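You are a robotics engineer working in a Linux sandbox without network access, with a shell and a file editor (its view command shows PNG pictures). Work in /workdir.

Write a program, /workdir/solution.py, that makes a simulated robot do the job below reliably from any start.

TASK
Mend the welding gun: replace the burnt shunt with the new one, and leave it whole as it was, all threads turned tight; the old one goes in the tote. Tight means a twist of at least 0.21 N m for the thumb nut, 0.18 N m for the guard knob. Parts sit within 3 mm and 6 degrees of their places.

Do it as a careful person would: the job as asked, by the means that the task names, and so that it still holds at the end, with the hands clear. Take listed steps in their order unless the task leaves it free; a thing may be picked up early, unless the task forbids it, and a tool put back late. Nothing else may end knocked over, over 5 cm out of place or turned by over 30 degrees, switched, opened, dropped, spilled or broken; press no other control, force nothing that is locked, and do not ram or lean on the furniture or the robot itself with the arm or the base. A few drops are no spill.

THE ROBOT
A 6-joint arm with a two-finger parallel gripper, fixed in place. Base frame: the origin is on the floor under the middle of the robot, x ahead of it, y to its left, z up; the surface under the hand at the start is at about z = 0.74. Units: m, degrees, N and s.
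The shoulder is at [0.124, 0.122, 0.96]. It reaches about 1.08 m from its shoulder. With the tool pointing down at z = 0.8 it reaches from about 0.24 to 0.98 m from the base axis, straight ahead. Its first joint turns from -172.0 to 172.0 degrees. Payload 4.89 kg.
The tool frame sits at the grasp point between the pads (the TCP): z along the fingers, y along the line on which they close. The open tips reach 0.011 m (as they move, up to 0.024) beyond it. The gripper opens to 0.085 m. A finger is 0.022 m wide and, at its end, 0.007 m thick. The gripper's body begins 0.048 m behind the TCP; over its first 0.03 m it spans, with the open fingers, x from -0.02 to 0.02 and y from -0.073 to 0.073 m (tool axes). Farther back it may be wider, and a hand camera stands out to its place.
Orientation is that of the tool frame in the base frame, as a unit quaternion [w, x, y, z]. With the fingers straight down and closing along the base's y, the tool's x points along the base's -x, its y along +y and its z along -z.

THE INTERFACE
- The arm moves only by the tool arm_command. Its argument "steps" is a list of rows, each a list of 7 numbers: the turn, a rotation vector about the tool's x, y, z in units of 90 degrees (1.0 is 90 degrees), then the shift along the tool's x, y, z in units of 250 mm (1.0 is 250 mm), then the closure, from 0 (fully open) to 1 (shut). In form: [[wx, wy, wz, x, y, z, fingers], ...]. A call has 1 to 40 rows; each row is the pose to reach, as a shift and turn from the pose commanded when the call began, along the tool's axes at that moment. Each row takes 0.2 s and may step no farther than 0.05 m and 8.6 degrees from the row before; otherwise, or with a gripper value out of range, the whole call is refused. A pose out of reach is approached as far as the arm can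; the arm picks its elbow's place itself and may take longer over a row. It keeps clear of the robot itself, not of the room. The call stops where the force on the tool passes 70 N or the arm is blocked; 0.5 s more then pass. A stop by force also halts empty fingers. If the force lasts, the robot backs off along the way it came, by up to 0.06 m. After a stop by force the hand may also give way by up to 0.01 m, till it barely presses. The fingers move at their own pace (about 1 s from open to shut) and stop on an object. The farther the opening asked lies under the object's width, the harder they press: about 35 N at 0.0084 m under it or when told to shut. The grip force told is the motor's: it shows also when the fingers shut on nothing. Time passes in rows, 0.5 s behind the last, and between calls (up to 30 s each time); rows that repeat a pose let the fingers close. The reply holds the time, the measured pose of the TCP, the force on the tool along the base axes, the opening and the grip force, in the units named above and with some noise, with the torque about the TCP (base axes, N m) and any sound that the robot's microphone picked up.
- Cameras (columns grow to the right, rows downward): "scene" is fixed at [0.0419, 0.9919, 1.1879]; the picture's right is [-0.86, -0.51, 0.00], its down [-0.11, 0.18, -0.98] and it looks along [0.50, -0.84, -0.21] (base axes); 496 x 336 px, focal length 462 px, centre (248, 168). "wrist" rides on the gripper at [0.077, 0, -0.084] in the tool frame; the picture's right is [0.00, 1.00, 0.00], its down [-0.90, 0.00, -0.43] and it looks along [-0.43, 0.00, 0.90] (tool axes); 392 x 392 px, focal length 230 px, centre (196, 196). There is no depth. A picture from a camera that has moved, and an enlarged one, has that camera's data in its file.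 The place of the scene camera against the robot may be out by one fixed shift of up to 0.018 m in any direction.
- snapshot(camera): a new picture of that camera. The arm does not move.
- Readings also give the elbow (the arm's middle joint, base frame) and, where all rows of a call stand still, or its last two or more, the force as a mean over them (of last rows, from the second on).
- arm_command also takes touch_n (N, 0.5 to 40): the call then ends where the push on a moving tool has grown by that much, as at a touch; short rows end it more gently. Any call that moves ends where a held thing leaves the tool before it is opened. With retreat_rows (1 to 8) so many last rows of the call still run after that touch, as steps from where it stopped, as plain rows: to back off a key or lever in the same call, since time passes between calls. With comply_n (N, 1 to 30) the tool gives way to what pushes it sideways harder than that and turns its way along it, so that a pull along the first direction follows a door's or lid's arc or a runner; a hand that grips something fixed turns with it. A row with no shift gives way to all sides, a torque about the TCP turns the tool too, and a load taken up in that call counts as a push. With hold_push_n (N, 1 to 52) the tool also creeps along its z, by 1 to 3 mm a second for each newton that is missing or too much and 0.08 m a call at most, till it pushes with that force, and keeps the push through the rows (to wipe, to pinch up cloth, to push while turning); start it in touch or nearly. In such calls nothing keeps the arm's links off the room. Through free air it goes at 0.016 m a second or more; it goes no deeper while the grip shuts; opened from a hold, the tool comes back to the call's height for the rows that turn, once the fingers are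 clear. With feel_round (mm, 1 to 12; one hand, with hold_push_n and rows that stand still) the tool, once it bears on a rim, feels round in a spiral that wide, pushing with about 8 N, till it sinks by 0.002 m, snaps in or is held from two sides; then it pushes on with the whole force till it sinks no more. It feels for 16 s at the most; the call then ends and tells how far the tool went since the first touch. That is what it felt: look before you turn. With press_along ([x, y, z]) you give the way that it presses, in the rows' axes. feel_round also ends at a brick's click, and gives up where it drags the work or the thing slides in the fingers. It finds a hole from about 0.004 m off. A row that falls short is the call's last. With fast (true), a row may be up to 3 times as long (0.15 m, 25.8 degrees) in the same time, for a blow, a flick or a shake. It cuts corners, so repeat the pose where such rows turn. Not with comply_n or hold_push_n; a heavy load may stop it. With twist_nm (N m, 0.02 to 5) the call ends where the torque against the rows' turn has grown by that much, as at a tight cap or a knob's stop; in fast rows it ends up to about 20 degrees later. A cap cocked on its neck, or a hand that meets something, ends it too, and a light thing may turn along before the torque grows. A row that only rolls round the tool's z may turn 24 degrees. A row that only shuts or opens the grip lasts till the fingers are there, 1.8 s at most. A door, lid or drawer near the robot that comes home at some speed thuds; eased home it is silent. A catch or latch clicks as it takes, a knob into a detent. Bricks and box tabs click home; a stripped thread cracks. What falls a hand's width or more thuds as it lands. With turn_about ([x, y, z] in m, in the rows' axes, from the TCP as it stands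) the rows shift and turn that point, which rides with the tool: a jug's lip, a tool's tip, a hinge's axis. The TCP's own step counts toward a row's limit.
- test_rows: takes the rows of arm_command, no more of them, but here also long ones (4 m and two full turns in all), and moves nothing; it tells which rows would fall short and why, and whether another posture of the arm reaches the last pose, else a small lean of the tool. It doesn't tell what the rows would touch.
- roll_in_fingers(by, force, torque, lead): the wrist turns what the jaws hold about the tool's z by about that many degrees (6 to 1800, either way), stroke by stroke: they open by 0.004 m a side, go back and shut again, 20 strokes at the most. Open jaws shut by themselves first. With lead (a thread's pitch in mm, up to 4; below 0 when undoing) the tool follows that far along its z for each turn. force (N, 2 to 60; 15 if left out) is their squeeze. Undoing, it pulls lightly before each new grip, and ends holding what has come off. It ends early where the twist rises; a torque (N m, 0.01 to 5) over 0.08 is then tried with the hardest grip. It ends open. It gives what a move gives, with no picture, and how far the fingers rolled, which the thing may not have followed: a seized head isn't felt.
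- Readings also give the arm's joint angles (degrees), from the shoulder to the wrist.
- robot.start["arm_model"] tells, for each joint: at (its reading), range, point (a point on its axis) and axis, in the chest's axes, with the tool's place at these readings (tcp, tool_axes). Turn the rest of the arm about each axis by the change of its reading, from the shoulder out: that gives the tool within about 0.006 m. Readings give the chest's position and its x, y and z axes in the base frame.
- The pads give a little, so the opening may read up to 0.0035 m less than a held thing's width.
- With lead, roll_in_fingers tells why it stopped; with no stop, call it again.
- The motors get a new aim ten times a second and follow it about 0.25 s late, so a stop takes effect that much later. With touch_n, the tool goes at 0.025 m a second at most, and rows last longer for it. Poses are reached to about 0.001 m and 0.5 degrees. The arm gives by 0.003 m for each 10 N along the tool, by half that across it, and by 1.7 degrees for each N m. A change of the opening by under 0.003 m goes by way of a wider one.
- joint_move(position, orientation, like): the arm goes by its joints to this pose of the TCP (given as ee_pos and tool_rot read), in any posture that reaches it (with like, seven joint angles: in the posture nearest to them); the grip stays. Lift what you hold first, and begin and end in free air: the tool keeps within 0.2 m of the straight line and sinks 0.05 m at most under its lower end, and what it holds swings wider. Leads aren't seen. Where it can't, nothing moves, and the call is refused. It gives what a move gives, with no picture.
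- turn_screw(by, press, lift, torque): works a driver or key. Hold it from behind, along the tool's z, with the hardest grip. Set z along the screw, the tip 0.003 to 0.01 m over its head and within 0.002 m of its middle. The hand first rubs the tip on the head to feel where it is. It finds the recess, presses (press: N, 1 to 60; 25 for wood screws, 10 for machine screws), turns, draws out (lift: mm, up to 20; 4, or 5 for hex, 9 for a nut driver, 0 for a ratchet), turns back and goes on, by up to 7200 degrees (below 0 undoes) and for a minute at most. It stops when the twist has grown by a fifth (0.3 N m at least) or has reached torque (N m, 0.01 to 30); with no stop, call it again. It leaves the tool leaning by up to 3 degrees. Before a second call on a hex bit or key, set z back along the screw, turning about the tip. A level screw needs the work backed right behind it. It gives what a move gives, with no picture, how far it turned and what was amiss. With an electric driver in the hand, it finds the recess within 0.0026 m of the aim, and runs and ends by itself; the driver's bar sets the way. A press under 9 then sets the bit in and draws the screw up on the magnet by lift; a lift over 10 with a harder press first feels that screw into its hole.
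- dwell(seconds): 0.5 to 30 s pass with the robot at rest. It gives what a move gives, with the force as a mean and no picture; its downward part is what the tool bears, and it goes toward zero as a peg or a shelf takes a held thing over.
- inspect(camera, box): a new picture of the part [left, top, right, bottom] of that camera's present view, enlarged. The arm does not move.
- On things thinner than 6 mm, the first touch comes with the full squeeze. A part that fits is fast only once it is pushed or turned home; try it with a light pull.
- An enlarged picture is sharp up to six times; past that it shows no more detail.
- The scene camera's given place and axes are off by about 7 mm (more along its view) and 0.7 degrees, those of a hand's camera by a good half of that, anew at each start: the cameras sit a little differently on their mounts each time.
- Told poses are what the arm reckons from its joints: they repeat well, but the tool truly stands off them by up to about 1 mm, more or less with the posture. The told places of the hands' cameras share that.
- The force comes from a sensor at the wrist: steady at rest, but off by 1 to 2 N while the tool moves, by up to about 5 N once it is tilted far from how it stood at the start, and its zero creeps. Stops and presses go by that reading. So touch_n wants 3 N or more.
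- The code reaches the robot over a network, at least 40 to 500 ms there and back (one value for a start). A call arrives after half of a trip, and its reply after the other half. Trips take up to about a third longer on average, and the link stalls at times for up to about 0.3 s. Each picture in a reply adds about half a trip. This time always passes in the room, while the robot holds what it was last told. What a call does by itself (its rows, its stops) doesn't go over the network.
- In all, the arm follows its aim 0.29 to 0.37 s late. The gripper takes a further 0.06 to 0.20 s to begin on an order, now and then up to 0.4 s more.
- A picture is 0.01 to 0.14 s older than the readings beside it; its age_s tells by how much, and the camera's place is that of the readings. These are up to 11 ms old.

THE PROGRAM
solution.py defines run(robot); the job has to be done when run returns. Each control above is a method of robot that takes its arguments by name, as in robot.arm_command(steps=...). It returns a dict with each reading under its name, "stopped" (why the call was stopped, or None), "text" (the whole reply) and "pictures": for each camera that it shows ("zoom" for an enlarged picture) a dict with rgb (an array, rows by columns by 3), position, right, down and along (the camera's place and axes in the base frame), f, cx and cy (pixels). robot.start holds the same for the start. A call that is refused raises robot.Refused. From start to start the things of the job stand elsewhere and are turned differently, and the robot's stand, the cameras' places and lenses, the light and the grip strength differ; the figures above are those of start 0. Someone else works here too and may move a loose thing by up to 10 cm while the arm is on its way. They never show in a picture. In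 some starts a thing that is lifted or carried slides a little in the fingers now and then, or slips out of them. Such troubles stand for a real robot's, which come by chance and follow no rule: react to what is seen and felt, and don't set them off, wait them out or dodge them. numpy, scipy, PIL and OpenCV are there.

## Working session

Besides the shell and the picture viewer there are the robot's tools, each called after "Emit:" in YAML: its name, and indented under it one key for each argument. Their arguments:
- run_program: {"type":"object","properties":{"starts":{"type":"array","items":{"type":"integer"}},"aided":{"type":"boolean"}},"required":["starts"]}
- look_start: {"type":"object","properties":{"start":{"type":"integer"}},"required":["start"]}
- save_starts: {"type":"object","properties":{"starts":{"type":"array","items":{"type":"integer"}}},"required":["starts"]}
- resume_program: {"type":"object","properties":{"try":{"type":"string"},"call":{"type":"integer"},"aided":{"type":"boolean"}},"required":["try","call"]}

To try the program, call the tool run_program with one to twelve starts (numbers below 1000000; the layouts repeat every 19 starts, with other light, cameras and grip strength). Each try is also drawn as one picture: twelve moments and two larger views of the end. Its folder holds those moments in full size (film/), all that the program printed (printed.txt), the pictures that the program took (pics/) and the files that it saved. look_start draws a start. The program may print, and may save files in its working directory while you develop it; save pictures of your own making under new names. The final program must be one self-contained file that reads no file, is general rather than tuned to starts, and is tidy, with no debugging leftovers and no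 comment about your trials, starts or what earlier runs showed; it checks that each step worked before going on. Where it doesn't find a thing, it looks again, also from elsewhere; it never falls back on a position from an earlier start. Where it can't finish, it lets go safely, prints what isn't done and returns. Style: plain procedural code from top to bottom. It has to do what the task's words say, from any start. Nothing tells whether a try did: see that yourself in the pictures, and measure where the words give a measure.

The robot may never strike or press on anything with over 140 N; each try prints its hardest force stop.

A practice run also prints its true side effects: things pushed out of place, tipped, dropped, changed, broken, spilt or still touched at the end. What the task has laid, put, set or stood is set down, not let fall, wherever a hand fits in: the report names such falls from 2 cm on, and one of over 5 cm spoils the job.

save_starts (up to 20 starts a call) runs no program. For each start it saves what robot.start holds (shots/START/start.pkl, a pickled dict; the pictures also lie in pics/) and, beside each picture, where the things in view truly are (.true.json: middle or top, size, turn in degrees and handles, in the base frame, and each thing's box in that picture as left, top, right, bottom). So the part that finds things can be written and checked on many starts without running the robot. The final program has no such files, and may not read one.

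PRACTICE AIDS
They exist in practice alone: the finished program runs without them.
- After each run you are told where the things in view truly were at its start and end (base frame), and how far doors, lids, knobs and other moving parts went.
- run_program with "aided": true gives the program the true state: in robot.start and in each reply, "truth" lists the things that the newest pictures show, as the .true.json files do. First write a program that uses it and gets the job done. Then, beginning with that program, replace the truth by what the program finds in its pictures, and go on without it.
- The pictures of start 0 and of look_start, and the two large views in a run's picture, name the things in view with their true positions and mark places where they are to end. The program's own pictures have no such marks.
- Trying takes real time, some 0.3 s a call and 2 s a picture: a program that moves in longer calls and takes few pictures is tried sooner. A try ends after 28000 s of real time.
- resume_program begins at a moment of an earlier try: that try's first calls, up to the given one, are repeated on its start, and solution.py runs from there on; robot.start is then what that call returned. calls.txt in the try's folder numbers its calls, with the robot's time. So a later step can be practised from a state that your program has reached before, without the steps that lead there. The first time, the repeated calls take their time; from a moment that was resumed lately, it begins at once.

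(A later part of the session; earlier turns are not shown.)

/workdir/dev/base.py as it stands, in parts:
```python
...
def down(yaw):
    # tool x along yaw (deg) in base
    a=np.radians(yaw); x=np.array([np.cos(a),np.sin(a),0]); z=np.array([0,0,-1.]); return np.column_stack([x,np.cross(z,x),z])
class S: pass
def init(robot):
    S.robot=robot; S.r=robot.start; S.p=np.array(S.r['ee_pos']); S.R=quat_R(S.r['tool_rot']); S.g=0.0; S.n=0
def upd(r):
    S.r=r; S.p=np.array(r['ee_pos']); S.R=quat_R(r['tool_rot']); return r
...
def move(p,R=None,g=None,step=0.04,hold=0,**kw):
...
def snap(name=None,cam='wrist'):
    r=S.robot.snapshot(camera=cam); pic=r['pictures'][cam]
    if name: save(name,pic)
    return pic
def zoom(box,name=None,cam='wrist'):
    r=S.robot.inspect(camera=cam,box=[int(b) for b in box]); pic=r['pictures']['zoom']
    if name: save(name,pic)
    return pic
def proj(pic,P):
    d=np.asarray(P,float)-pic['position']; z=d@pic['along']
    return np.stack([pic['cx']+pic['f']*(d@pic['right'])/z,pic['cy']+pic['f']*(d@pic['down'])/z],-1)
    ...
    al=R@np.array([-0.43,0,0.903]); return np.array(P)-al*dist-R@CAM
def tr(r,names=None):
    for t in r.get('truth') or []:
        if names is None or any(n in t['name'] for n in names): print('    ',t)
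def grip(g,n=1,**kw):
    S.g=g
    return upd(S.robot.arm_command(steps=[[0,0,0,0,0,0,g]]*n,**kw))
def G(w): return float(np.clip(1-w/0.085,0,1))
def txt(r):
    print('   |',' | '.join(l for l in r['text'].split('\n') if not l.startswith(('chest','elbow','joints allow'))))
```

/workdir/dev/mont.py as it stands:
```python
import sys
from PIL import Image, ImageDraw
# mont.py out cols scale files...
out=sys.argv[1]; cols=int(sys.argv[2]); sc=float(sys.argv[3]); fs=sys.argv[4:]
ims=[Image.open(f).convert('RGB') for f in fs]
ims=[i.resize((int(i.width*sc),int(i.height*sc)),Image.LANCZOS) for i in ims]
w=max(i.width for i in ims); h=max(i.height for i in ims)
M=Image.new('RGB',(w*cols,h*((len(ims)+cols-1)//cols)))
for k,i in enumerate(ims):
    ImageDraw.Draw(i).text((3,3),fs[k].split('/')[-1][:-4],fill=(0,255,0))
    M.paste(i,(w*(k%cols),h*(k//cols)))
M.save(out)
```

Emit:
resume_program:
  try: "004_start0"
  call: 35
  aided: true

```text
start 0: the program ran to its end; ended at 282 s after 28 calls; force stops 0; side effects: none; picture: runs/005_start0/film.png
truly, at the start (base frame, m): new shunt middle [0.738, 0.238, 0.761], turned 24.0 degrees; pressure washer middle [0.545, 0.0, 0.821], turned -90.0 degrees; shunt guard middle [0.61, 0.0, 0.844], turned -90.0 degrees; guard knob middle [0.61, -0.052, 0.872], turned -90.0 degrees; burnt shunt middle [0.61, 0.0, 0.831], turned -90.0 degrees; tote top [0.665, -0.395, 0.744], turned -85.0 degrees
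truly, at the end (base frame, m): new shunt middle [0.738, 0.238, 0.761], turned 24.0 degrees; pressure washer middle [0.545, 0.0, 0.821], turned -90.0 degrees; pressure washer middle [0.675, 0.0, 0.821], turned -90.0 degrees; shunt guard middle [0.421, 0.1, 0.762], turned -90.0 degrees; thumb nut middle [0.545, 0.0, 0.835], turned -90.0 degrees; thumb nut middle [0.675, 0.0, 0.835], turned -90.0 degrees; guard knob middle [0.42, -0.15, 0.751], turned -90.0 degrees; burnt shunt middle [0.61, 0.0, 0.831], turned -90.0 degrees; tote top [0.665, -0.395, 0.744], turned -85.0 degrees; leaflet middle [0.984, 0.045, 0.873], turned -89.0 degrees; tote middle [0.665, -0.395, 0.757], turned -85.0 degrees
e_s: 265.9 | ee_pos: [0.4485, 0.1, 0.7788] | tool_rot: [0.0, 0.002, 1.0, 0.002] | force: [-0.4, -0.2, -0.4] | wrist_torque: [0.05, -0.09, -0.01] | opening: 0.0561 | grip_force: 34.8 | joint angles: [-5.2, 14.2, 0.0, 139.5, 153.6, 89.8, -5.0] | stopped in row 1: the force on the tool changed by as much as was asked; the commanded pose now lies on the row's line, as far along as the tool got
   | time_s: 267.2 | ee_pos: [0.4485, 0.1, 0.7788] | tool_rot: [0.0, 0.002, 1.0, 0.002] | force: [-0.7, -0.2, 0.3] | mean force: [-0.64, -0.22, 0.24] | wrist_torque: [0.04, -0.09, -0.01] | opening: 0.0753 | grip_force: 0.2 | joint angles: [-5.2, 14.2, 0.0, 139.5, 153.6, 89.8, -5.0]
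     {'name': 'shunt guard', 'centre': [0.421, 0.1, 0.762], 'size': [0.132, 0.176, 0.033], 'yaw': -90.0, 'tilt': 3, 'foot_top_z': [0.74, 0.783]}
     {'name': 'guard knob', 'centre': [0.42, -0.15, 0.751], 'size': [0.034, 0.032, 0.023], 'yaw': -90.0, 'tilt': 0, 'foot_top_z': [0.74, 0.763]}
     {'name': 'new shunt', 'centre': [0.738, 0.238, 0.761], 'size': [0.032, 0.164, 0.043], 'yaw': 24.0, 'tilt': 0, 'foot_top_z': [0.74, 0.783]}
     {'name': 'pressure washer', 'centre': [0.545, 0.0, 0.821], 'size': [0.031, 0.029, 0.01], 'yaw': -90.0, 'tilt': 0, 'foot_top_z': [0.816, 0.826]}
     {'name': 'pressure washer', 'centre': [0.675, 0.0, 0.821], 'size': [0.031, 0.029, 0.01], 'yaw': -90.0, 'tilt': 0, 'foot_top_z': [0.816, 0.826]}
     {'name': 'shunt guard', 'centre': [0.421, 0.1, 0.762], 'size': [0.132, 0.176, 0.033], 'yaw': -90.0, 'tilt': 3, 'foot_top_z': [0.74, 0.783]}
     {'name': 'thumb nut', 'centre': [0.545, 0.0, 0.835], 'size': [0.03, 0.029, 0.018], 'yaw': -90.0, 'tilt': 0, 'foot_top_z': [0.826, 0.844]}
     {'name': 'thumb nut', 'centre': [0.675, 0.0, 0.835], 'size': [0.03, 0.029, 0.018], 'yaw': -90.0, 'tilt': 0, 'foot_top_z': [0.826, 0.844]}
     {'name': 'guard knob', 'centre': [0.42, -0.15, 0.751], 'size': [0.034, 0.032, 0.023], 'yaw': -90.0, 'tilt': 0, 'foot_top_z': [0.74, 0.763]}
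     {'name': 'burnt shunt', 'centre': [0.61, 0.0, 0.831], 'size': [0.032, 0.164, 0.043], 'yaw': -90.0, 'tilt': 0, 'foot_top_z': [0.81, 0.853]}
     {'name': 'tote', 'top': [0.665, -0.395, 0.744], 'size': [0.198, 0.098], 'yaw': -85.0}
     {'name': 'leaflet', 'centre': [0.984, 0.045, 0.873], 'size': [0.42, 0.193, 0.265], 'yaw': -89.0, 'tilt': 0, 'foot_top_z': [0.74, 1.005]}
     {'name': 'tote', 'centre': [0.665, -0.395, 0.757], 'size': [0.21, 0.11, 0.035], 'yaw': -85.0, 'tilt': 0, 'foot_top_z': [0.74, 0.775]}
```

```bash
cd /workdir; d=$(ls -d runs/* | tail -1); echo $d; cd $d; python3 ../../dev/mont.py /tmp/m.png 3 1.3 a[0-8].png; tail -3 calls.txt
```

```text
runs/005_start0
61 278.1 s snapshot
62 278.3 s inspect
63 281.9 s arm_command
```

View /tmp/m.png

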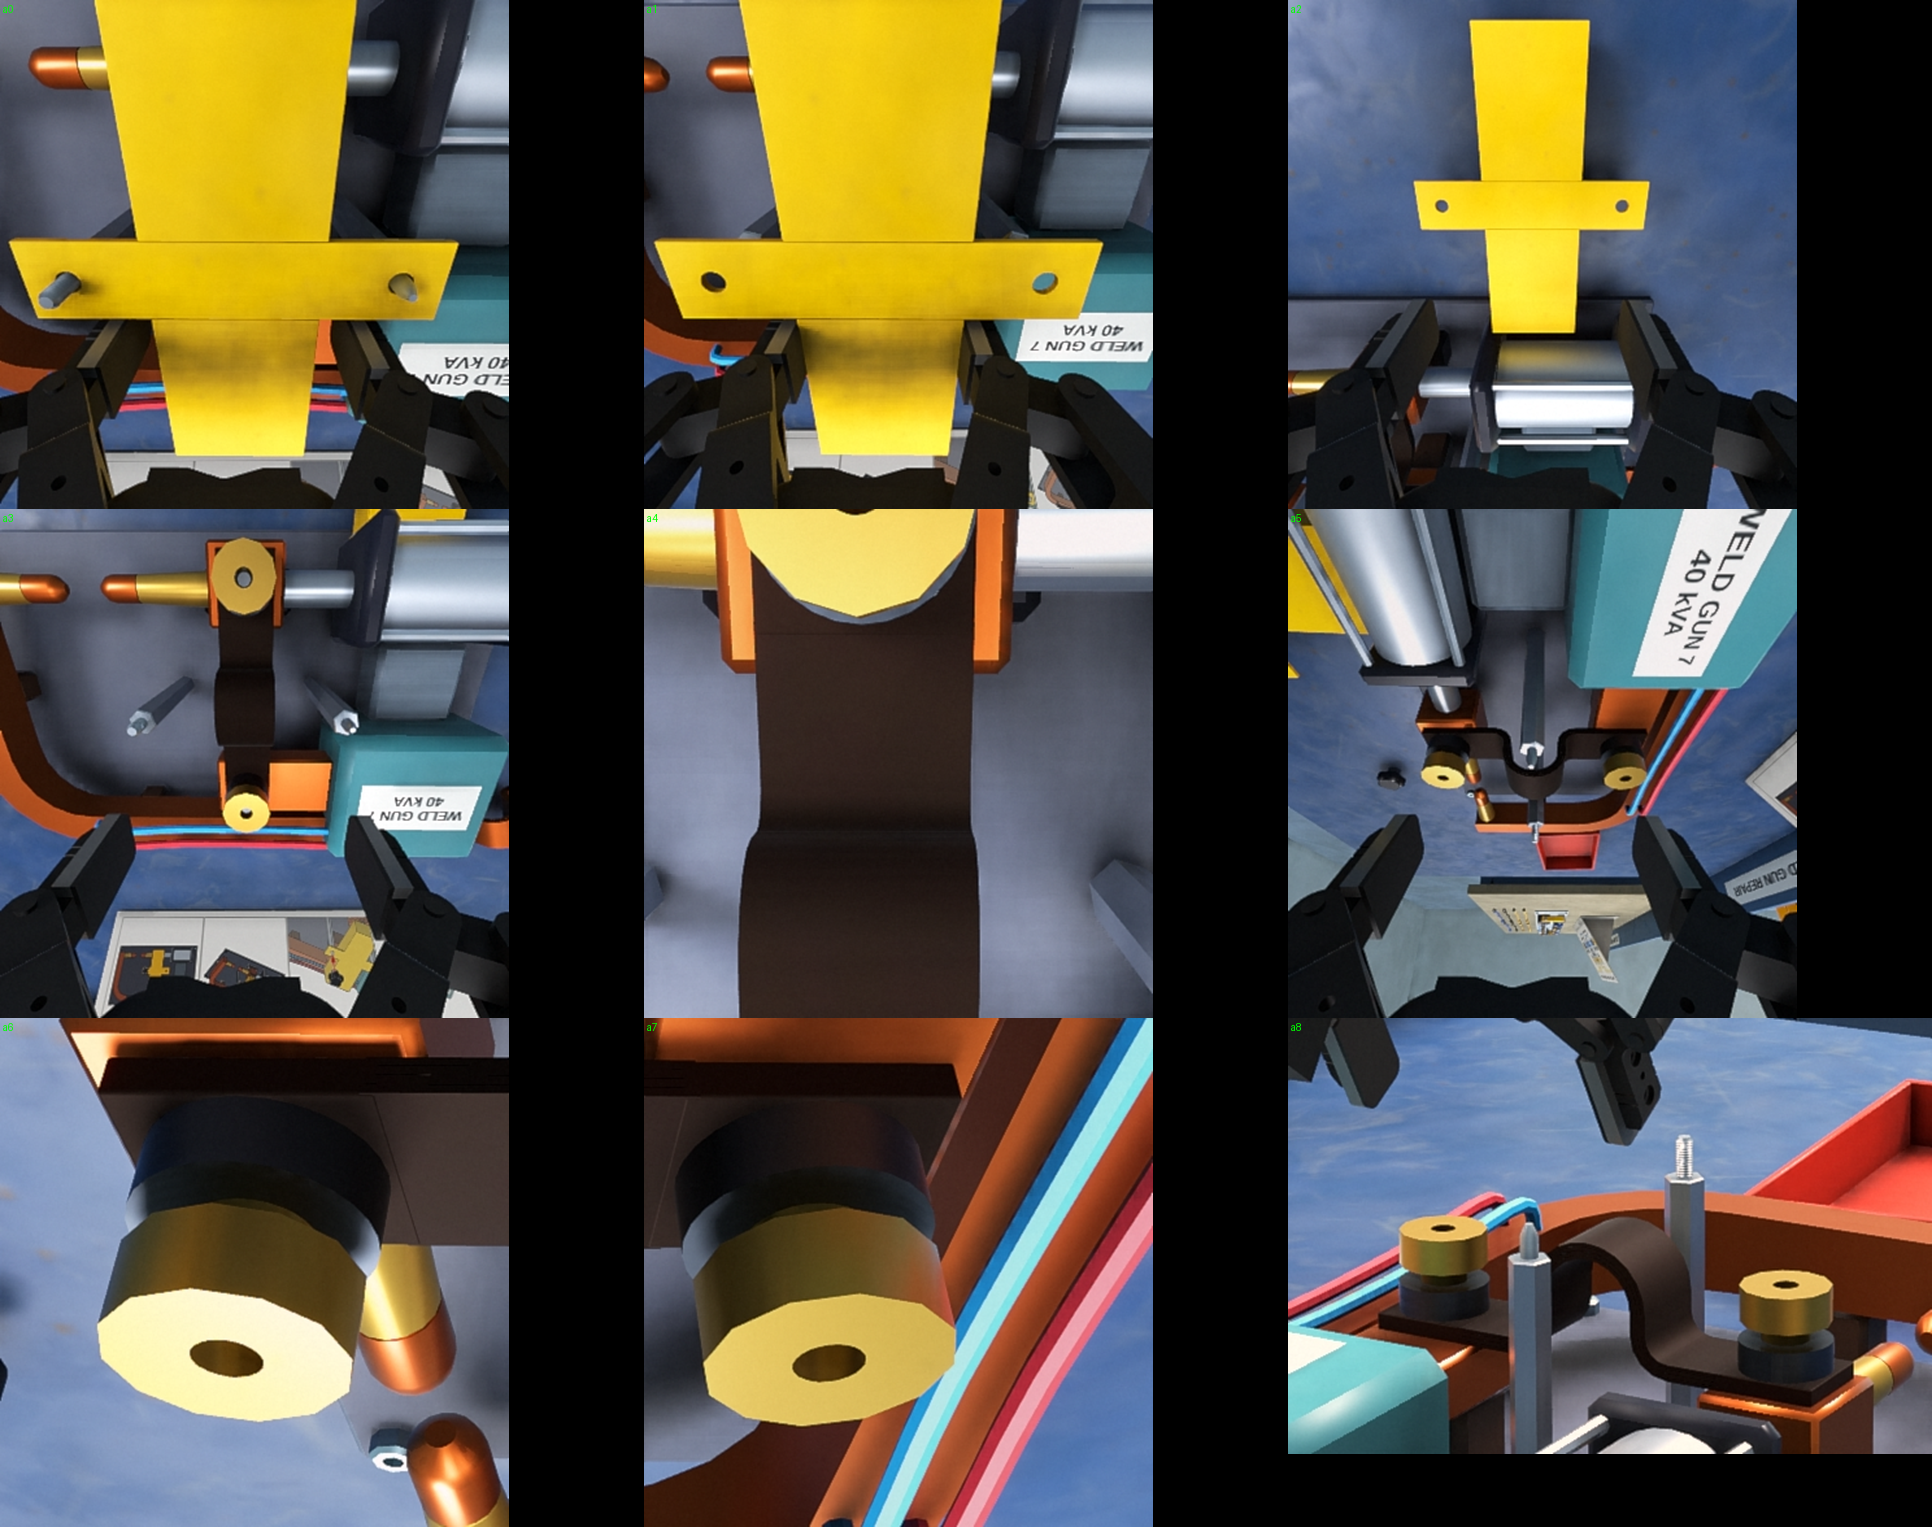

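```bash
cd /workdir; head -5 runs/005_start0/printed.txt | cut -c1-330; cat > dev/ex5.py <<'EOF'
def park(x,y,zt,g):
    R=down(180)
    r=move([S.p[0],S.p[1],0.93],R)
    r=move([x,y,0.93],R); 
    r=move([x,y,zt+0.008],R); 
    r=move([x,y,zt-0.01],R,touch_n=4); txt(r)
    r=grip(g); 
    r=move([x,y,0.83],R,hold=2)
def run(robot):
    init(robot); S.g=0.0
    R=down(180)
    for j,x in enumerate([0.545,0.675]):
        r=move([x,0,0.93],R,g=G(0.045),hold=1)
        r=move([x,0,0.87],R)
        r=move([x,0,0.853],R,touch_n=4); txt(r)
        for i in range(5):
            r=upd(robot.roll_in_fingers(by=-1080,force=30,torque=1.0,lead=-1.25)); txt(r)
            tr(robot.snapshot(camera='wrist'),['nut'])
            if r['grip_force']>5: break
        S.g=1.0
        r=move(S.p+[0,0,0.03],hold=1); 
        r=move([x,0,0.895],R,hold=2); snap('n%d_0'%j); zoom([146,170,246,270],'n%d_1'%j)
        park(0.42,-0.22-0.07*j,0.767,G(0.05)); snap('n%d_2'%j); tr(robot.snapshot(camera='wrist'),['nut'])
        r=move([S.p[0],S.p[1],0.93],R)
    r=move([0.64,0,0.92],R,hold=2); snap('w0')
    sc=snap(None,'scene')
    c=proj(sc,[0.61,0,0.83]); zoom([c[0]-41,c[1]-28,c[0]+41,c[1]+28],'w1','scene')
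EOF
cat dev/base.py dev/ex5.py > solution.py
```

```text
   | time_s: 253.8 | ee_pos: [0.6383, 0.0002, 0.8564] | tool_rot: [0.002, 0.001, 1.0, -0.001] | force: [0.0, -0.1, 0.8] | wrist_torque: [0.03, 0.0, 0.0] | opening: 0.0753 | grip_force: 0.0 | joint angles: [-13.4, 22.6, 0.0, 107.8, 130.6, 90.1, -13.2]
   | time_s: 256.2 | ee_pos: [0.6382, 0.0002, 0.8566] | tool_rot: [0.002, 0.001, 1.0, -0.001] | force: [-0.3, 0.0, 0.5] | mean force: [-0.29, -0.17, 0.75] | wrist_torque: [-0.02, -0.03, 0.0] | opening: 0.0561 | grip_force: 34.6 | joint angles: [-13.4, 22.6, 0.0, 107.8, 130.6, 90.1, -13.2]
   | time_s: 258.6 | ee_pos: [0.6383, 0.0003, 0.881] | tool_rot: [0.002, 0.001, 1.0, -0.001] | force: [-0.1, -0.3, -0.8] | mean force: [-0.36, -0.36, -0.86] | wrist_torque: [0.04, -0.04, -0.02] | opening: 0.0561 | grip_force: 33.9 | joint angles: [-13.3, 20.4, 0.0, 106.5, 127.2, 90.1, -13.2]
   | time_s: 260.6 | ee_pos: [0.6382, -0.0003, 0.9505] | tool_rot: [0.0, 0.001, 1.0, 0.003] | force: [-0.6, 0.0, -0.5] | mean force: [-0.78, 0.05, -0.31] | wrist_torque: [0.0, -0.13, -0.01] | opening: 0.0561 | grip_force: 34.1 | joint angles: [-13.6, 15.4, 0.0, 101.4, 116.7, 89.7, -13.4]
     {'name': 'shunt guard', 'centre': [0.61, 0.0, 0.938], 'size': [0.132, 0.176, 0.033], 'yaw': -90.0, 'tilt': 1, 'foot_top_z': [0.921, 0.956]}
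```

Emit:
resume_program:
  try: "005_start0"
  call: 63
  aided: true

```text
start 0: the program ran to its end; ended at 771 s after 52 calls; force stops 0; side effects: none; picture: runs/006_start0/film.png
truly, at the start (base frame, m): new shunt middle [0.738, 0.238, 0.761], turned 24.0 degrees; pressure washer middle [0.545, 0.0, 0.821], turned -90.0 degrees; shunt guard middle [0.61, 0.0, 0.844], turned -90.0 degrees; guard knob middle [0.61, -0.052, 0.872], turned -90.0 degrees; burnt shunt middle [0.61, 0.0, 0.831], turned -90.0 degrees; tote top [0.665, -0.395, 0.744], turned -85.0 degrees
truly, at the end (base frame, m): new shunt middle [0.738, 0.238, 0.761], turned 24.0 degrees; pressure washer middle [0.545, 0.0, 0.821], turned -90.0 degrees; pressure washer middle [0.675, 0.0, 0.821], turned -90.0 degrees; shunt guard middle [0.421, 0.1, 0.762], turned -90.0 degrees; thumb nut middle [0.42, -0.22, 0.749], turned 48.0 degrees; thumb nut middle [0.42, -0.29, 0.749], turned 89.0 degrees; guard knob middle [0.42, -0.15, 0.751], turned -90.0 degrees; burnt shunt middle [0.61, 0.0, 0.831], turned -90.0 degrees; tote top [0.665, -0.395, 0.744], turned -85.0 degrees; leaflet middle [0.984, 0.045, 0.873], turned -89.0 degrees; tote middle [0.665, -0.395, 0.757], turned -85.0 degrees
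 0.8597] | tool_rot: [-0.003, 0.939, -0.344, -0.001] | force: [-0.1, -0.6, 0.3] | mean force: [-0.21, -0.64, 0.39] | wrist_torque: [0.11, 0.0, 0.0] | opening: 0.0447 | grip_force: 0.1 | joint angles: [-12.8, 26.5, 0.0, 101.1, 127.5, 89.6, -152.5] | fingers rolled: -720.0 | strokes: 5
     {'name': 'thumb nut', 'centre': [0.42, -0.22, 0.749], 'size': [0.03, 0.029, 0.018], 'yaw': 48.0, 'tilt': 0, 'foot_top_z': [0.74, 0.758]}
     {'name': 'thumb nut', 'centre': [0.675, 0.0, 0.84], 'size': [0.03, 0.029, 0.018], 'yaw': 49.0, 'tilt': 0, 'foot_top_z': [0.831, 0.849]}
   | time_s: 730.4 | ee_pos: [0.675, -0.0002, 0.8633] | tool_rot: [0.005, 0.939, -0.344, -0.002] | force: [0.3, -0.4, 0.8] | mean force: [0.15, -0.55, 0.46] | wrist_torque: [0.06, 0.06, 0.0] | opening: 0.0453 | grip_force: 0.1 | joint angles: [-12.4, 26.3, 0.0, 100.6, 126.6, 90.5, -152.2] | fingers rolled: -720.0 | strokes: 5
     {'name': 'thumb nut', 'centre': [0.42, -0.22, 0.749], 'size': [0.03, 0.029, 0.018], 'yaw': 48.0, 'tilt': 0, 'foot_top_z': [0.74, 0.758]}
     {'name': 'thumb nut', 'centre': [0.675, 0.0, 0.842], 'size': [0.03, 0.029, 0.018], 'yaw': 49.0, 'tilt': 0, 'foot_top_z': [0.833, 0.851]}
   | time_s: 749.3 | ee_pos: [0.675, 0.0001, 0.8682] | tool_rot: [0.005, 0.939, -0.343, 0.0] | force: [-0.1, -0.7, -0.4] | wrist_torque: [0.11, 0.0, -0.03] | opening: 0.03 | grip_force: 35.1 | joint angles: [-12.4, 25.8, 0.0, 100.5, 126.3, 90.5, -152.2] | fingers rolled: -180.0 | strokes: 2 | stopped: it has come off its thread and is still held
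     {'name': 'thumb nut', 'centre': [0.42, -0.22, 0.749], 'size': [0.03, 0.029, 0.018], 'yaw': 48.0, 'tilt': 0, 'foot_top_z': [0.74, 0.758]}
     {'name': 'thumb nut', 'centre': [0.675, 0.0, 0.847], 'size': [0.03, 0.029, 0.018], 'yaw': -131.0, 'tilt': 1, 'foot_top_z': [0.838, 0.857]}
   | time_s: 762.5 | ee_pos: [0.4201, -0.2901, 0.7697] | tool_rot: [0.001, 0.0, 1.0, -0.002] | force: [-0.2, -0.2, 1.5] | wrist_torque: [0.1, 0.03, 0.02] | opening: 0.03 | grip_force: 34.5 | joint angles: [-55.7, 21.4, 0.0, 130.1, 151.7, 90.0, -55.7] | stopped in row 1: the force on the tool changed by as much as was asked; the commanded pose now lies on the row's line, as far along as the tool got
     {'name': 'thumb nut', 'centre': [0.42, -0.22, 0.749], 'size': [0.03, 0.029, 0.018], 'yaw': 48.0, 'tilt': 0, 'foot_top_z': [0.74, 0.758]}
     {'name': 'thumb nut', 'centre': [0.42, -0.29, 0.749], 'size': [0.03, 0.029, 0.018], 'yaw': 89.0, 'tilt': 0, 'foot_top_z': [0.74, 0.758]}
```

```bash
cd /workdir; d=$(ls -d runs/* | tail -1); echo $d; cd $d; cat printed.txt | sed -e 's/| joint angles[^|]*//' -e "s/'size'[^]]*]//" | head -20; python3 ../../dev/mont.py /tmp/m.png 4 1.0 n?_?.png w?.png; tail -3 calls.txt
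```

```text
runs/006_start0
   | time_s: 286.1 | ee_pos: [0.5454, -0.0001, 0.8527] | tool_rot: [0.002, 0.0, 1.0, 0.004] | force: [-0.2, -0.2, 0.8] | wrist_torque: [0.03, -0.03, 0.01] | opening: 0.0453 | grip_force: 0.1 
   | time_s: 355.0 | ee_pos: [0.5446, 0.0001, 0.8555] | tool_rot: [0.0, 0.939, -0.345, -0.007] | force: [-0.3, -0.5, 0.6] | mean force: [-0.26, -0.42, 0.41] | wrist_torque: [0.09, -0.05, -0.02] | opening: 0.0447 | grip_force: 0.1 | fingers rolled: -860.0 | strokes: 6
     {'name': 'thumb nut', 'centre': [0.545, 0.0, 0.838], , 'yaw': 50.0, 'tilt': 0, 'foot_top_z': [0.829, 0.847]}
   | time_s: 419.4 | ee_pos: [0.5458, -0.0007, 0.8578] | tool_rot: [0.002, 0.938, -0.346, -0.005] | force: [-0.8, -0.1, 0.7] | mean force: [-0.69, 0.02, 0.47] | wrist_torque: [0.03, -0.11, 0.0] | opening: 0.0447 | grip_force: 0.1 | fingers rolled: -720.0 | strokes: 5
     {'name': 'thumb nut', 'centre': [0.545, 0.0, 0.84], , 'yaw': 49.0, 'tilt': 0, 'foot_top_z': [0.831, 0.849]}
     {'name': 'thumb nut', 'centre': [0.675, 0.0, 0.835], , 'yaw': -90.0, 'tilt': 0, 'foot_top_z': [0.826, 0.844]}
   | time_s: 484.5 | ee_pos: [0.5454, -0.0002, 0.8603] | tool_rot: [0.0, 0.938, -0.348, -0.004] | force: [0.3, 0.2, 0.3] | mean force: [0.02, 0.02, 0.05] | wrist_torque: [-0.03, 0.05, 0.01] | opening: 0.0447 | grip_force: 0.0 | fingers rolled: -720.0 | strokes: 5
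     {'name': 'thumb nut', 'centre': [0.545, 0.0, 0.842], , 'yaw': 49.0, 'tilt': 0, 'foot_top_z': [0.833, 0.851]}
     {'name': 'thumb nut', 'centre': [0.675, 0.0, 0.835], , 'yaw': -90.0, 'tilt': 0, 'foot_top_z': [0.826, 0.844]}
   | time_s: 503.5 | ee_pos: [0.5451, -0.0001, 0.8654] | tool_rot: [-0.001, 0.938, -0.348, -0.003] | force: [-0.3, 0.0, -0.6] | wrist_torque: [0.01, -0.04, -0.02] | opening: 0.0297 | grip_force: 34.7 | fingers rolled: -180.0 | strokes: 2 | stopped: it has come off its thread and is still held
     {'name': 'thumb nut', 'centre': [0.545, 0.0, 0.848], , 'yaw': -172.0, 'tilt': 1, 'foot_top_z': [0.839, 0.858]}
     {'name': 'thumb nut', 'centre': [0.675, 0.0, 0.835], , 'yaw': -90.0, 'tilt': 0, 'foot_top_z': [0.826, 0.844]}
   | time_s: 516.2 | ee_pos: [0.4203, -0.2199, 0.7658] | tool_rot: [0.002, -0.003, 1.0, 0.001] | force: [0.1, 0.3, 2.4] | wrist_torque: [-0.01, 0.02, 0.0] | opening: 0.0297 | grip_force: 34.9 | stopped in row 1: the force on the tool changed by as much as was asked; the commanded pose now lies on the row's line, as far along as the tool got
     {'name': 'thumb nut', 'centre': [0.42, -0.22, 0.749], , 'yaw': 48.0, 'tilt': 0, 'foot_top_z': [0.74, 0.758]}
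   | time_s: 526.3 | ee_pos: [0.6751, -0.0002, 0.8527] | tool_rot: [0.001, 0.001, 1.0, -0.002] | force: [-0.2, -0.1, 0.9] | wrist_torque: [0.02, -0.03, 0.01] | opening: 0.0456 | grip_force: 0.2 
   | time_s: 596.2 | ee_pos: [0.6751, -0.0005, 0.8563] | tool_rot: [-0.007, 0.939, -0.343, 0.001] | force: [-0.2, -0.3, 0.4] | mean force: [-0.2, -0.25, 0.08] | wrist_torque: [0.07, -0.01, 0.0] | opening: 0.0447 | grip_force: 0.0 | fingers rolled: -860.0 | strokes: 6
     {'name': 'thumb nut', 'centre': [0.42, -0.22, 0.749], , 'yaw': 48.0, 'tilt': 0, 'foot_top_z': [0.74, 0.758]}
     {'name': 'thumb nut', 'centre': [0.675, 0.0, 0.838], , 'yaw': 50.0, 'tilt': 0, 'foot_top_z': [0.829, 0.847]}
   | time_s: 663.4 | ee_pos: [0.6753, -0.0006, 0.8597] | tool_rot: [-0.003, 0.939, -0.344, -0.001] | force: [-0.1, -0.6, 0.3] | mean force: [-0.21, -0.64, 0.39] | wrist_torque: [0.11, 0.0, 0.0] | opening: 0.0447 | grip_force: 0.1 | fingers rolled: -720.0 | strokes: 5
     {'name': 'thumb nut', 'centre': [0.42, -0.22, 0.749], , 'yaw': 48.0, 'tilt': 0, 'foot_top_z': [0.74, 0.758]}
113 770.8 s snapshot
114 771.0 s snapshot
115 771.2 s inspect
```

View /tmp/m.png

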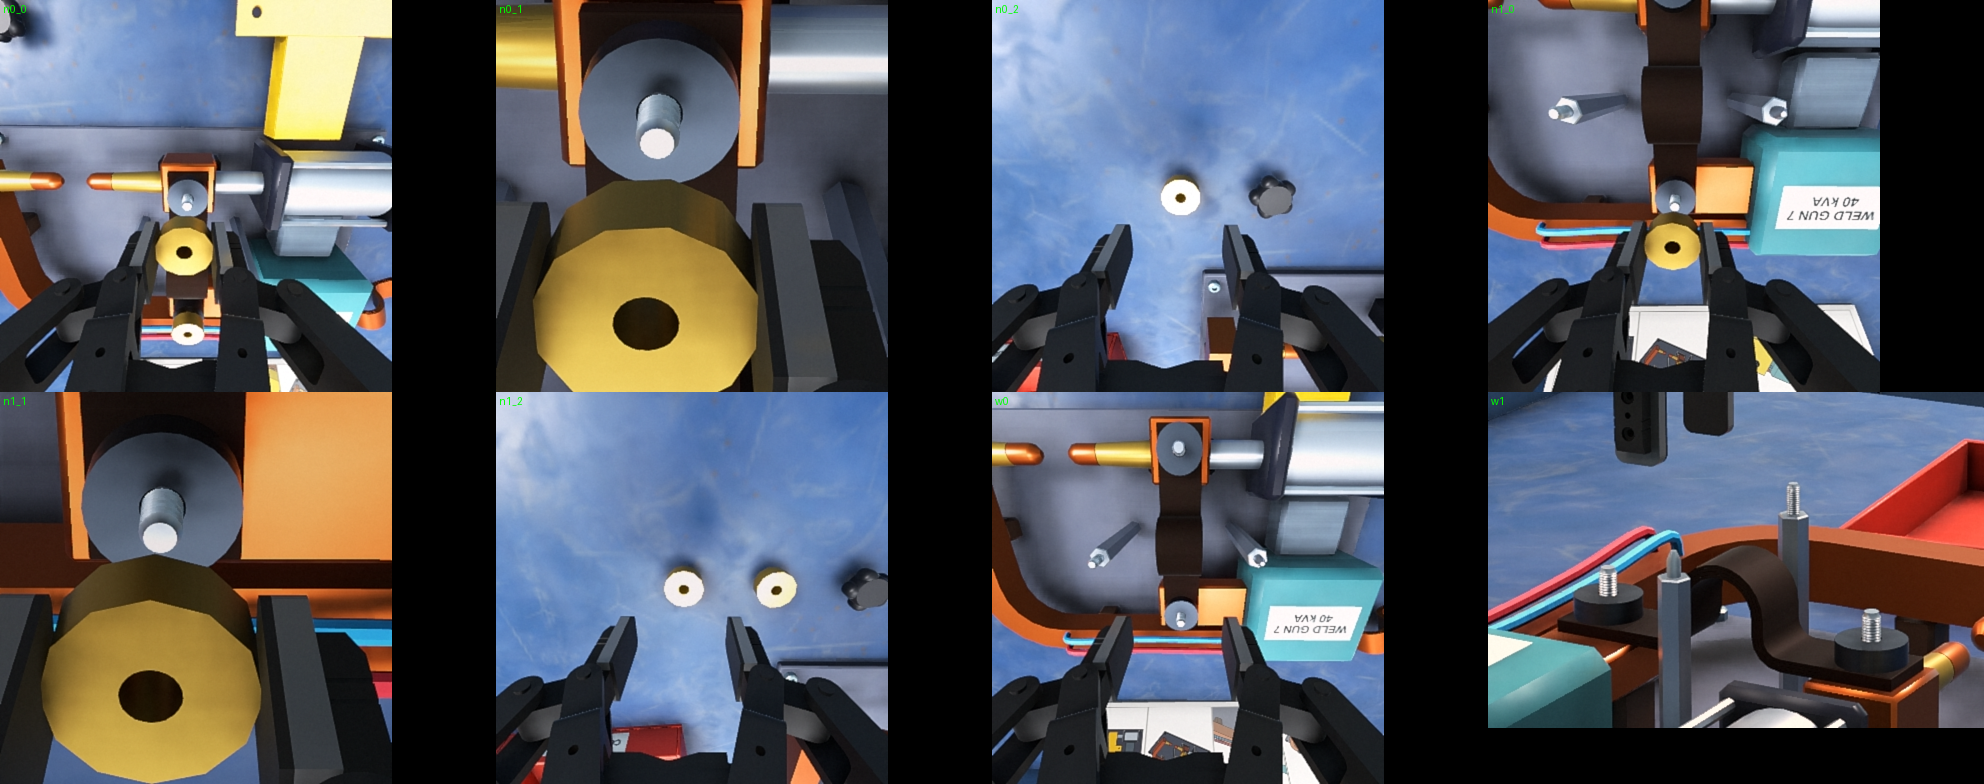

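```bash
cd /workdir; python3 - <<'EOF'
s=open('dev/base.py').read()
s=s[:s.index('def tr(')]+'''def tr(r,names=None):
    for t in r.get('truth') or []:
        if names is None or any(n in t['name'] for n in names): print('    ',t['name'],t.get('centre',t.get('top')),t['yaw'],t.get('tilt'),t.get('foot_top_z'))
def T(*names): tr(S.robot.snapshot(camera='wrist'),names or None)
def grip(g,n=1,**kw):
    S.g=g
    return upd(S.robot.arm_command(steps=[[0,0,0,0,0,0,g]]*n,**kw))
def G(w): return float(np.clip(1-w/0.085,0,1))
def txt(r,tag=''):
    t=' | '.join(l for l in r['text'].split('\\n') if not l.startswith(('chest','elbow','joint')))
    for a,b in (('time_s: ','t'),('ee_pos: ','p'),('tool_rot: ','q'),('mean force: ','mF'),('force: ','F'),('wrist_torque: ','T'),('opening: ','o'),('; the commanded pose now lies on the row\\'s line, as far along as the tool got',''),('the force on the tool changed by as much as was asked','touch')): t=t.replace(a,b)
    print(tag,t)
def park(x,y,zt,g,R=None):
    if R is None: R=down(180)
    r=move([S.p[0],S.p[1],0.93],R)
    r=move([x,y,0.93],R); 
    r=move([x,y,zt+0.008],R); 
    r=move([x,y,zt-0.01],R,touch_n=4); txt(r,'park')
    r=grip(g); 
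    r=move([x,y,0.83],R,hold=2)
'''
open('dev/base.py','w').write(s)
EOF
cat > dev/ex6.py <<'EOF'
def run(robot):
    init(robot); S.g=G(0.05)
    R=down(180)
    for j,x in enumerate([0.545,0.675]):
        r=move([x,0,0.93],R,g=G(0.045),hold=1)
        r=move([x,0,0.86],R)
        r=move([x,0,0.8415],R,touch_n=4); txt(r)
        r=grip(1.0); txt(r)
        r=move(S.p+[0,0,0.025],step=0.005,hold=2); txt(r) 
        r=move([x,0,0.89],R,hold=2); snap('n%d_0'%j); zoom([146,170,246,270],'n%d_1'%j); T('washer')
        park(0.35,-0.22-0.07*j,0.7655,G(0.05)); snap('n%d_2'%j); T('washer')
        r=move([S.p[0],S.p[1],0.93],R)
    r=move([0.61,0,0.92],R,hold=2); snap('w0')
    r=move([0.61,0,0.862],R,g=G(0.045),touch_n=4); txt(r)
    r=grip(1.0); txt(r)
    r=move(S.p+[0,0,0.035],step=0.005,hold=3); txt(r); snap('w1'); T('burnt')
    r=move([0.61,0,0.96],R)
    r=move([0.665,-0.395,0.96],R)
    park(0.665,-0.395,0.796,G(0.05),down(95)); snap('w2'); T('burnt')
    r=move([S.p[0],S.p[1],0.96],R)
    r=move([0.738,0.238,0.96],R)
    R2=down(24+90)
    r=move([0.738,0.238,0.88],R2,hold=2); snap('w3')
    r=move([0.738,0.238,0.792],R2,touch_n=4); txt(r)
    r=grip(1.0); txt(r)
    r=move([0.738,0.238,0.96],R2,hold=2); txt(r)
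    r=move([0.61,0,0.96],R)
    r=move([0.61,0,0.90],R,hold=2); snap('w4');  T('new')
    r=move([0.61,0,0.855],R,touch_n=5); txt(r); snap('w5');  T('new')
EOF
cat dev/base.py dev/ex6.py > solution.py
```

```text
(no output)
```

Emit:
resume_program:
  try: "006_start0"
  call: 115
  aided: true

```text
start 0: the program ran to its end; ended at 913 s after 67 calls; force stops 0; side effects: wg shunt is still touched; picture: runs/007_start0/film.png
truly, at the start (base frame, m): new shunt middle [0.738, 0.238, 0.761], turned 24.0 degrees; pressure washer middle [0.545, 0.0, 0.821], turned -90.0 degrees; shunt guard middle [0.61, 0.0, 0.844], turned -90.0 degrees; guard knob middle [0.61, -0.052, 0.872], turned -90.0 degrees; burnt shunt middle [0.61, 0.0, 0.831], turned -90.0 degrees; tote top [0.665, -0.395, 0.744], turned -85.0 degrees
truly, at the end (base frame, m): new shunt middle [0.611, 0.0, 0.832], turned 90.0 degrees; pressure washer middle [0.35, -0.22, 0.745], turned -90.0 degrees; pressure washer middle [0.35, -0.29, 0.745], turned -90.0 degrees; shunt guard middle [0.421, 0.1, 0.762], turned -90.0 degrees; thumb nut middle [0.42, -0.22, 0.749], turned 45.0 degrees; thumb nut middle [0.35, -0.29, 0.759], turned 5.0 degrees; guard knob middle [0.42, -0.15, 0.751], turned -90.0 degrees; burnt shunt middle [0.665, -0.394, 0.765], turned -175.0 degrees; tote top [0.665, -0.395, 0.744], turned -85.0 degrees; leaflet middle [0.984, 0.045, 0.873], turned -89.0 degrees; tote middle [0.665, -0.395, 0.757], turned -85.0 degrees
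1, 0.0] | o0.0309 | grip_F34.7 | stopped in row 1: touch
     pressure washer [0.35, -0.22, 0.745] -90.0 0 [0.74, 0.75]
     pressure washer [0.675, 0.0, 0.821] -90.0 0 [0.816, 0.826]
 t842.8 | p[0.6749, 0.0003, 0.8411] | q[0.002, -0.002, 1.0, -0.002] | F[0.0, -0.1, 0.9] | T[0.03, 0.02, 0.01] | o0.0447 | grip_F0.1
 t844.2 | p[0.6748, 0.0003, 0.8411] | q[0.0, -0.002, 1.0, 0.001] | F[-0.2, -0.1, 0.5] | mF[-0.18, -0.14, 0.83] | T[0.06, 0.01, 0.0] | o0.0309 | grip_F34.5
 t846.6 | p[0.6751, 0.0001, 0.8661] | q[0.0, -0.002, 1.0, 0.001] | F[-0.1, -0.4, -0.9] | mF[-0.06, -0.43, -0.96] | T[0.06, 0.0, -0.03] | o0.0309 | grip_F34.4
     pressure washer [0.35, -0.22, 0.745] -90.0 0 [0.74, 0.75]
     pressure washer [0.674, 0.0, 0.87] -90.0 0 [0.865, 0.875]
park t855.7 | p[0.3502, -0.2906, 0.7651] | q[-0.002, 0.001, 1.0, 0.0] | F[0.5, -0.4, 1.2] | T[0.05, 0.03, 0.02] | o0.0309 | grip_F34.4 | stopped in row 1: touch
     pressure washer [0.35, -0.22, 0.745] -90.0 0 [0.74, 0.75]
     pressure washer [0.35, -0.29, 0.745] -90.0 0 [0.74, 0.75]
 t866.8 | p[0.611, -0.0001, 0.8622] | q[0.002, 0.002, 1.0, 0.002] | F[0.0, -0.2, 0.8] | T[0.04, 0.01, -0.01] | o0.0447 | grip_F0.0
 t868.2 | p[0.6109, 0.0001, 0.8623] | q[0.003, -0.002, 1.0, 0.002] | F[-1.4, 0.4, 2.1] | mF[-0.43, -0.08, 1.38] | T[-0.03, 0.02, -0.03] | o0.0321 | grip_F34.9
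 t871.2 | p[0.6113, -0.0004, 0.8972] | q[0.002, -0.002, 1.0, 0.002] | F[-0.3, 0.0, -3.6] | mF[-0.34, 0.01, -3.74] | T[0.01, -0.04, -0.02] | o0.0321 | grip_F34.9
     burnt shunt [0.61, 0.0, 0.866] -90.0 0 [0.844, 0.888]
park t882.5 | p[0.6644, -0.395, 0.7968] | q[0.0, 0.675, 0.738, -0.002] | F[-0.1, 0.0, -3.3] | T[0.02, 0.01, 0.0] | o0.0321 | grip_F35.0 | stopped in row 1: touch
     burnt shunt [0.665, -0.394, 0.765] -175.0 0 [0.744, 0.787]
 t901.9 | p[0.7379, 0.238, 0.7922] | q[-0.001, 0.545, 0.839, 0.002] | F[0.1, 0.0, 0.7] | T[0.01, 0.04, 0.03] | o0.0495 | grip_F0.1
 t903.2 | p[0.7381, 0.238, 0.7923] | q[-0.001, 0.545, 0.839, 0.002] | F[1.4, 0.7, 0.8] | mF[0.8, 0.39, 0.74] | T[0.01, 0.02, 0.02] | o0.0321 | grip_F34.7
 t905.4 | p[0.7379, 0.2385, 0.9593] | q[0.002, 0.545, 0.839, -0.003] | F[-0.3, -0.1, -3.9] | mF[-0.65, -0.17, -3.41] | T[0.02, -0.03, -0.01] | o0.0321 | grip_F35.2
     new shunt [0.61, 0.0, 0.869] 90.0 0 [0.848, 0.891]
 t912.6 | p[0.6105, -0.0002, 0.8624] | q[0.0, -0.003, 1.0, 0.001] | F[-0.1, -0.2, -2.2] | T[0.02, -0.14, -0.01] | o0.0321 | grip_F34.2 | stopped in row 2: touch
     new shunt [0.611, 0.0, 0.831] 90.0 0 [0.81, 0.853]
```

```bash
cd /workdir; d=$(ls -d runs/* | tail -1); echo $d; cd $d; cat printed.txt | head -14; python3 ../../dev/mont.py /tmp/m.png 4 1.0 n?_?.png w?.png; tail -3 calls.txt
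```

```text
runs/007_start0
 t818.2 | p[0.5443, -0.0005, 0.8415] | q[-0.002, 0.004, 1.0, -0.003] | F[0.2, -0.4, 0.6] | T[0.06, 0.05, 0.0] | o0.0447 | grip_F0.0
 t819.5 | p[0.5444, -0.0006, 0.8416] | q[-0.001, 0.003, 1.0, -0.002] | F[-0.1, -0.2, 0.9] | mF[0.1, -0.25, 0.93] | T[0.05, 0.01, 0.0] | o0.0309 | grip_F34.8
 t821.9 | p[0.5445, -0.0006, 0.8662] | q[-0.002, 0.003, 1.0, -0.002] | F[-0.1, -0.4, -0.5] | mF[-0.1, -0.25, -0.48] | T[0.08, 0.0, -0.01] | o0.0309 | grip_F34.8
     pressure washer [0.546, 0.0, 0.869] -90.0 0 [0.864, 0.875]
     pressure washer [0.675, 0.0, 0.821] -90.0 0 [0.816, 0.826]
park t831.5 | p[0.3497, -0.2206, 0.7656] | q[0.003, -0.001, 1.0, 0.0] | F[0.1, -0.1, 0.7] | T[-0.01, 0.01, 0.0] | o0.0309 | grip_F34.7 | stopped in row 1: touch
     pressure washer [0.35, -0.22, 0.745] -90.0 0 [0.74, 0.75]
     pressure washer [0.675, 0.0, 0.821] -90.0 0 [0.816, 0.826]
 t842.8 | p[0.6749, 0.0003, 0.8411] | q[0.002, -0.002, 1.0, -0.002] | F[0.0, -0.1, 0.9] | T[0.03, 0.02, 0.01] | o0.0447 | grip_F0.1
 t844.2 | p[0.6748, 0.0003, 0.8411] | q[0.0, -0.002, 1.0, 0.001] | F[-0.2, -0.1, 0.5] | mF[-0.18, -0.14, 0.83] | T[0.06, 0.01, 0.0] | o0.0309 | grip_F34.5
 t846.6 | p[0.6751, 0.0001, 0.8661] | q[0.0, -0.002, 1.0, 0.001] | F[-0.1, -0.4, -0.9] | mF[-0.06, -0.43, -0.96] | T[0.06, 0.0, -0.03] | o0.0309 | grip_F34.4
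     pressure washer [0.35, -0.22, 0.745] -90.0 0 [0.74, 0.75]
     pressure washer [0.674, 0.0, 0.87] -90.0 0 [0.865, 0.875]
park t855.7 | p[0.3502, -0.2906, 0.7651] | q[-0.002, 0.001, 1.0, 0.0] | F[0.5, -0.4, 1.2] | T[0.05, 0.03, 0.02] | o0.0309 | grip_F34.4 | stopped in row 1: touch
180 912.6 s arm_command
181 912.7 s snapshot
182 912.9 s snapshot
```

View /tmp/m.png

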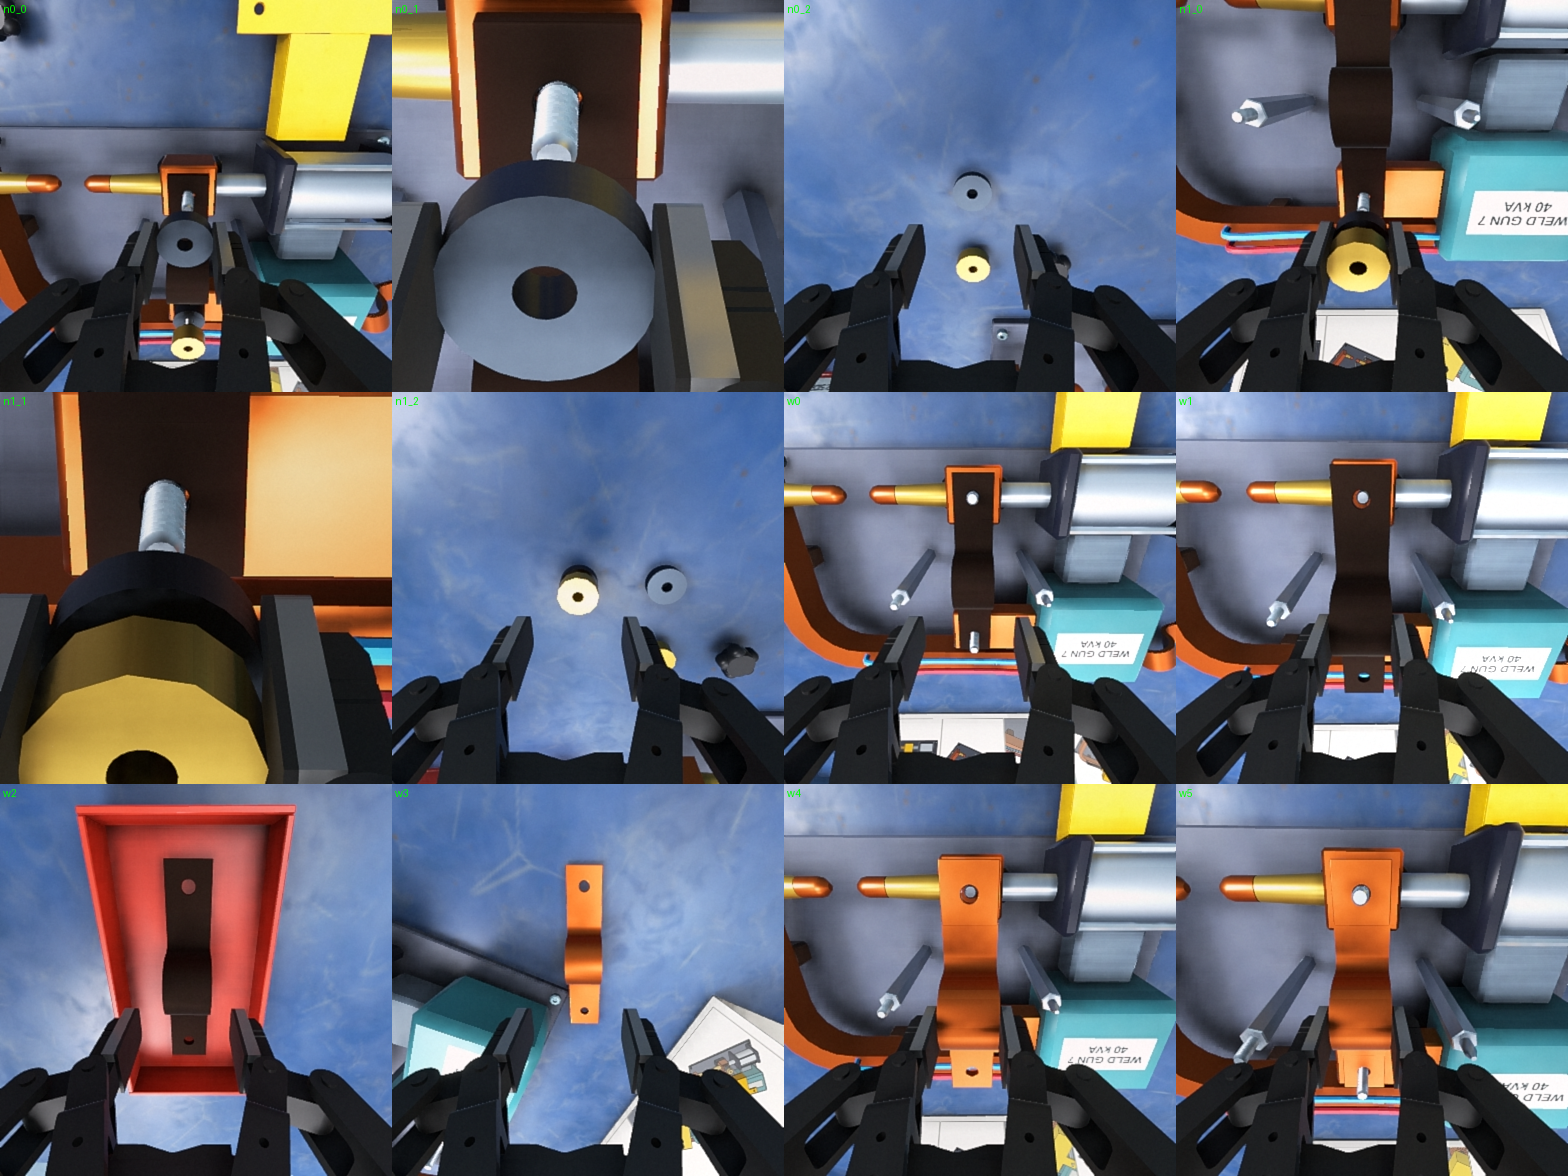

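```bash
cd /workdir; sed -n 84,115p runs/007_start0/calls.txt | grep roll; sed -n 84,115p runs/006_start0/calls.txt | grep roll;  cat > dev/ex7.py <<'EOF'
def pick(x,y,z,w):
    R=down(180)
    r=move([S.p[0],S.p[1],0.93],R,g=G(w))
    r=move([x,y,0.93],R); r=move([x,y,z+0.02],R); r=move([x,y,z],R,touch_n=4); r=grip(1.0); txt(r,'pick')
    r=move([x,y,0.93],R)
def run(robot):
    init(robot); S.g=G(0.045)
    R=down(180)
    grip(G(0.045))
    pick(0.35,-0.22,0.7655,0.045)
    x=0.545
    r=move([x,0,0.93],R); r=move([x,0,0.875],R,hold=2); txt(r); T('washer')
    r=move([x,0,0.835],R,touch_n=5); txt(r); T('washer')
    grip(G(0.045))
    pick(0.42,-0.22,0.767,0.045)
    r=move([x,0,0.93],R); r=move([x,0,0.875],R,hold=2); txt(r); T('nut')
    r=move([x,0,0.855],R,touch_n=4); txt(r); T('nut')
    for i in range(6):
        r=upd(robot.roll_in_fingers(by=1080,force=20,torque=0.35,lead=1.25)); txt(r)
        T('nut')
        if r['stopped']: break
    snap('w0')
EOF
cat dev/base.py dev/ex7.py > solution.py
```

```text
91 596.0 s roll_in_fingers
93 662.9 s roll_in_fingers
95 726.2 s roll_in_fingers
97 790.8 s roll_in_fingers
91 596.2 s roll_in_fingers
93 663.4 s roll_in_fingers
95 730.4 s roll_in_fingers
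97 749.3 s roll_in_fingers
```

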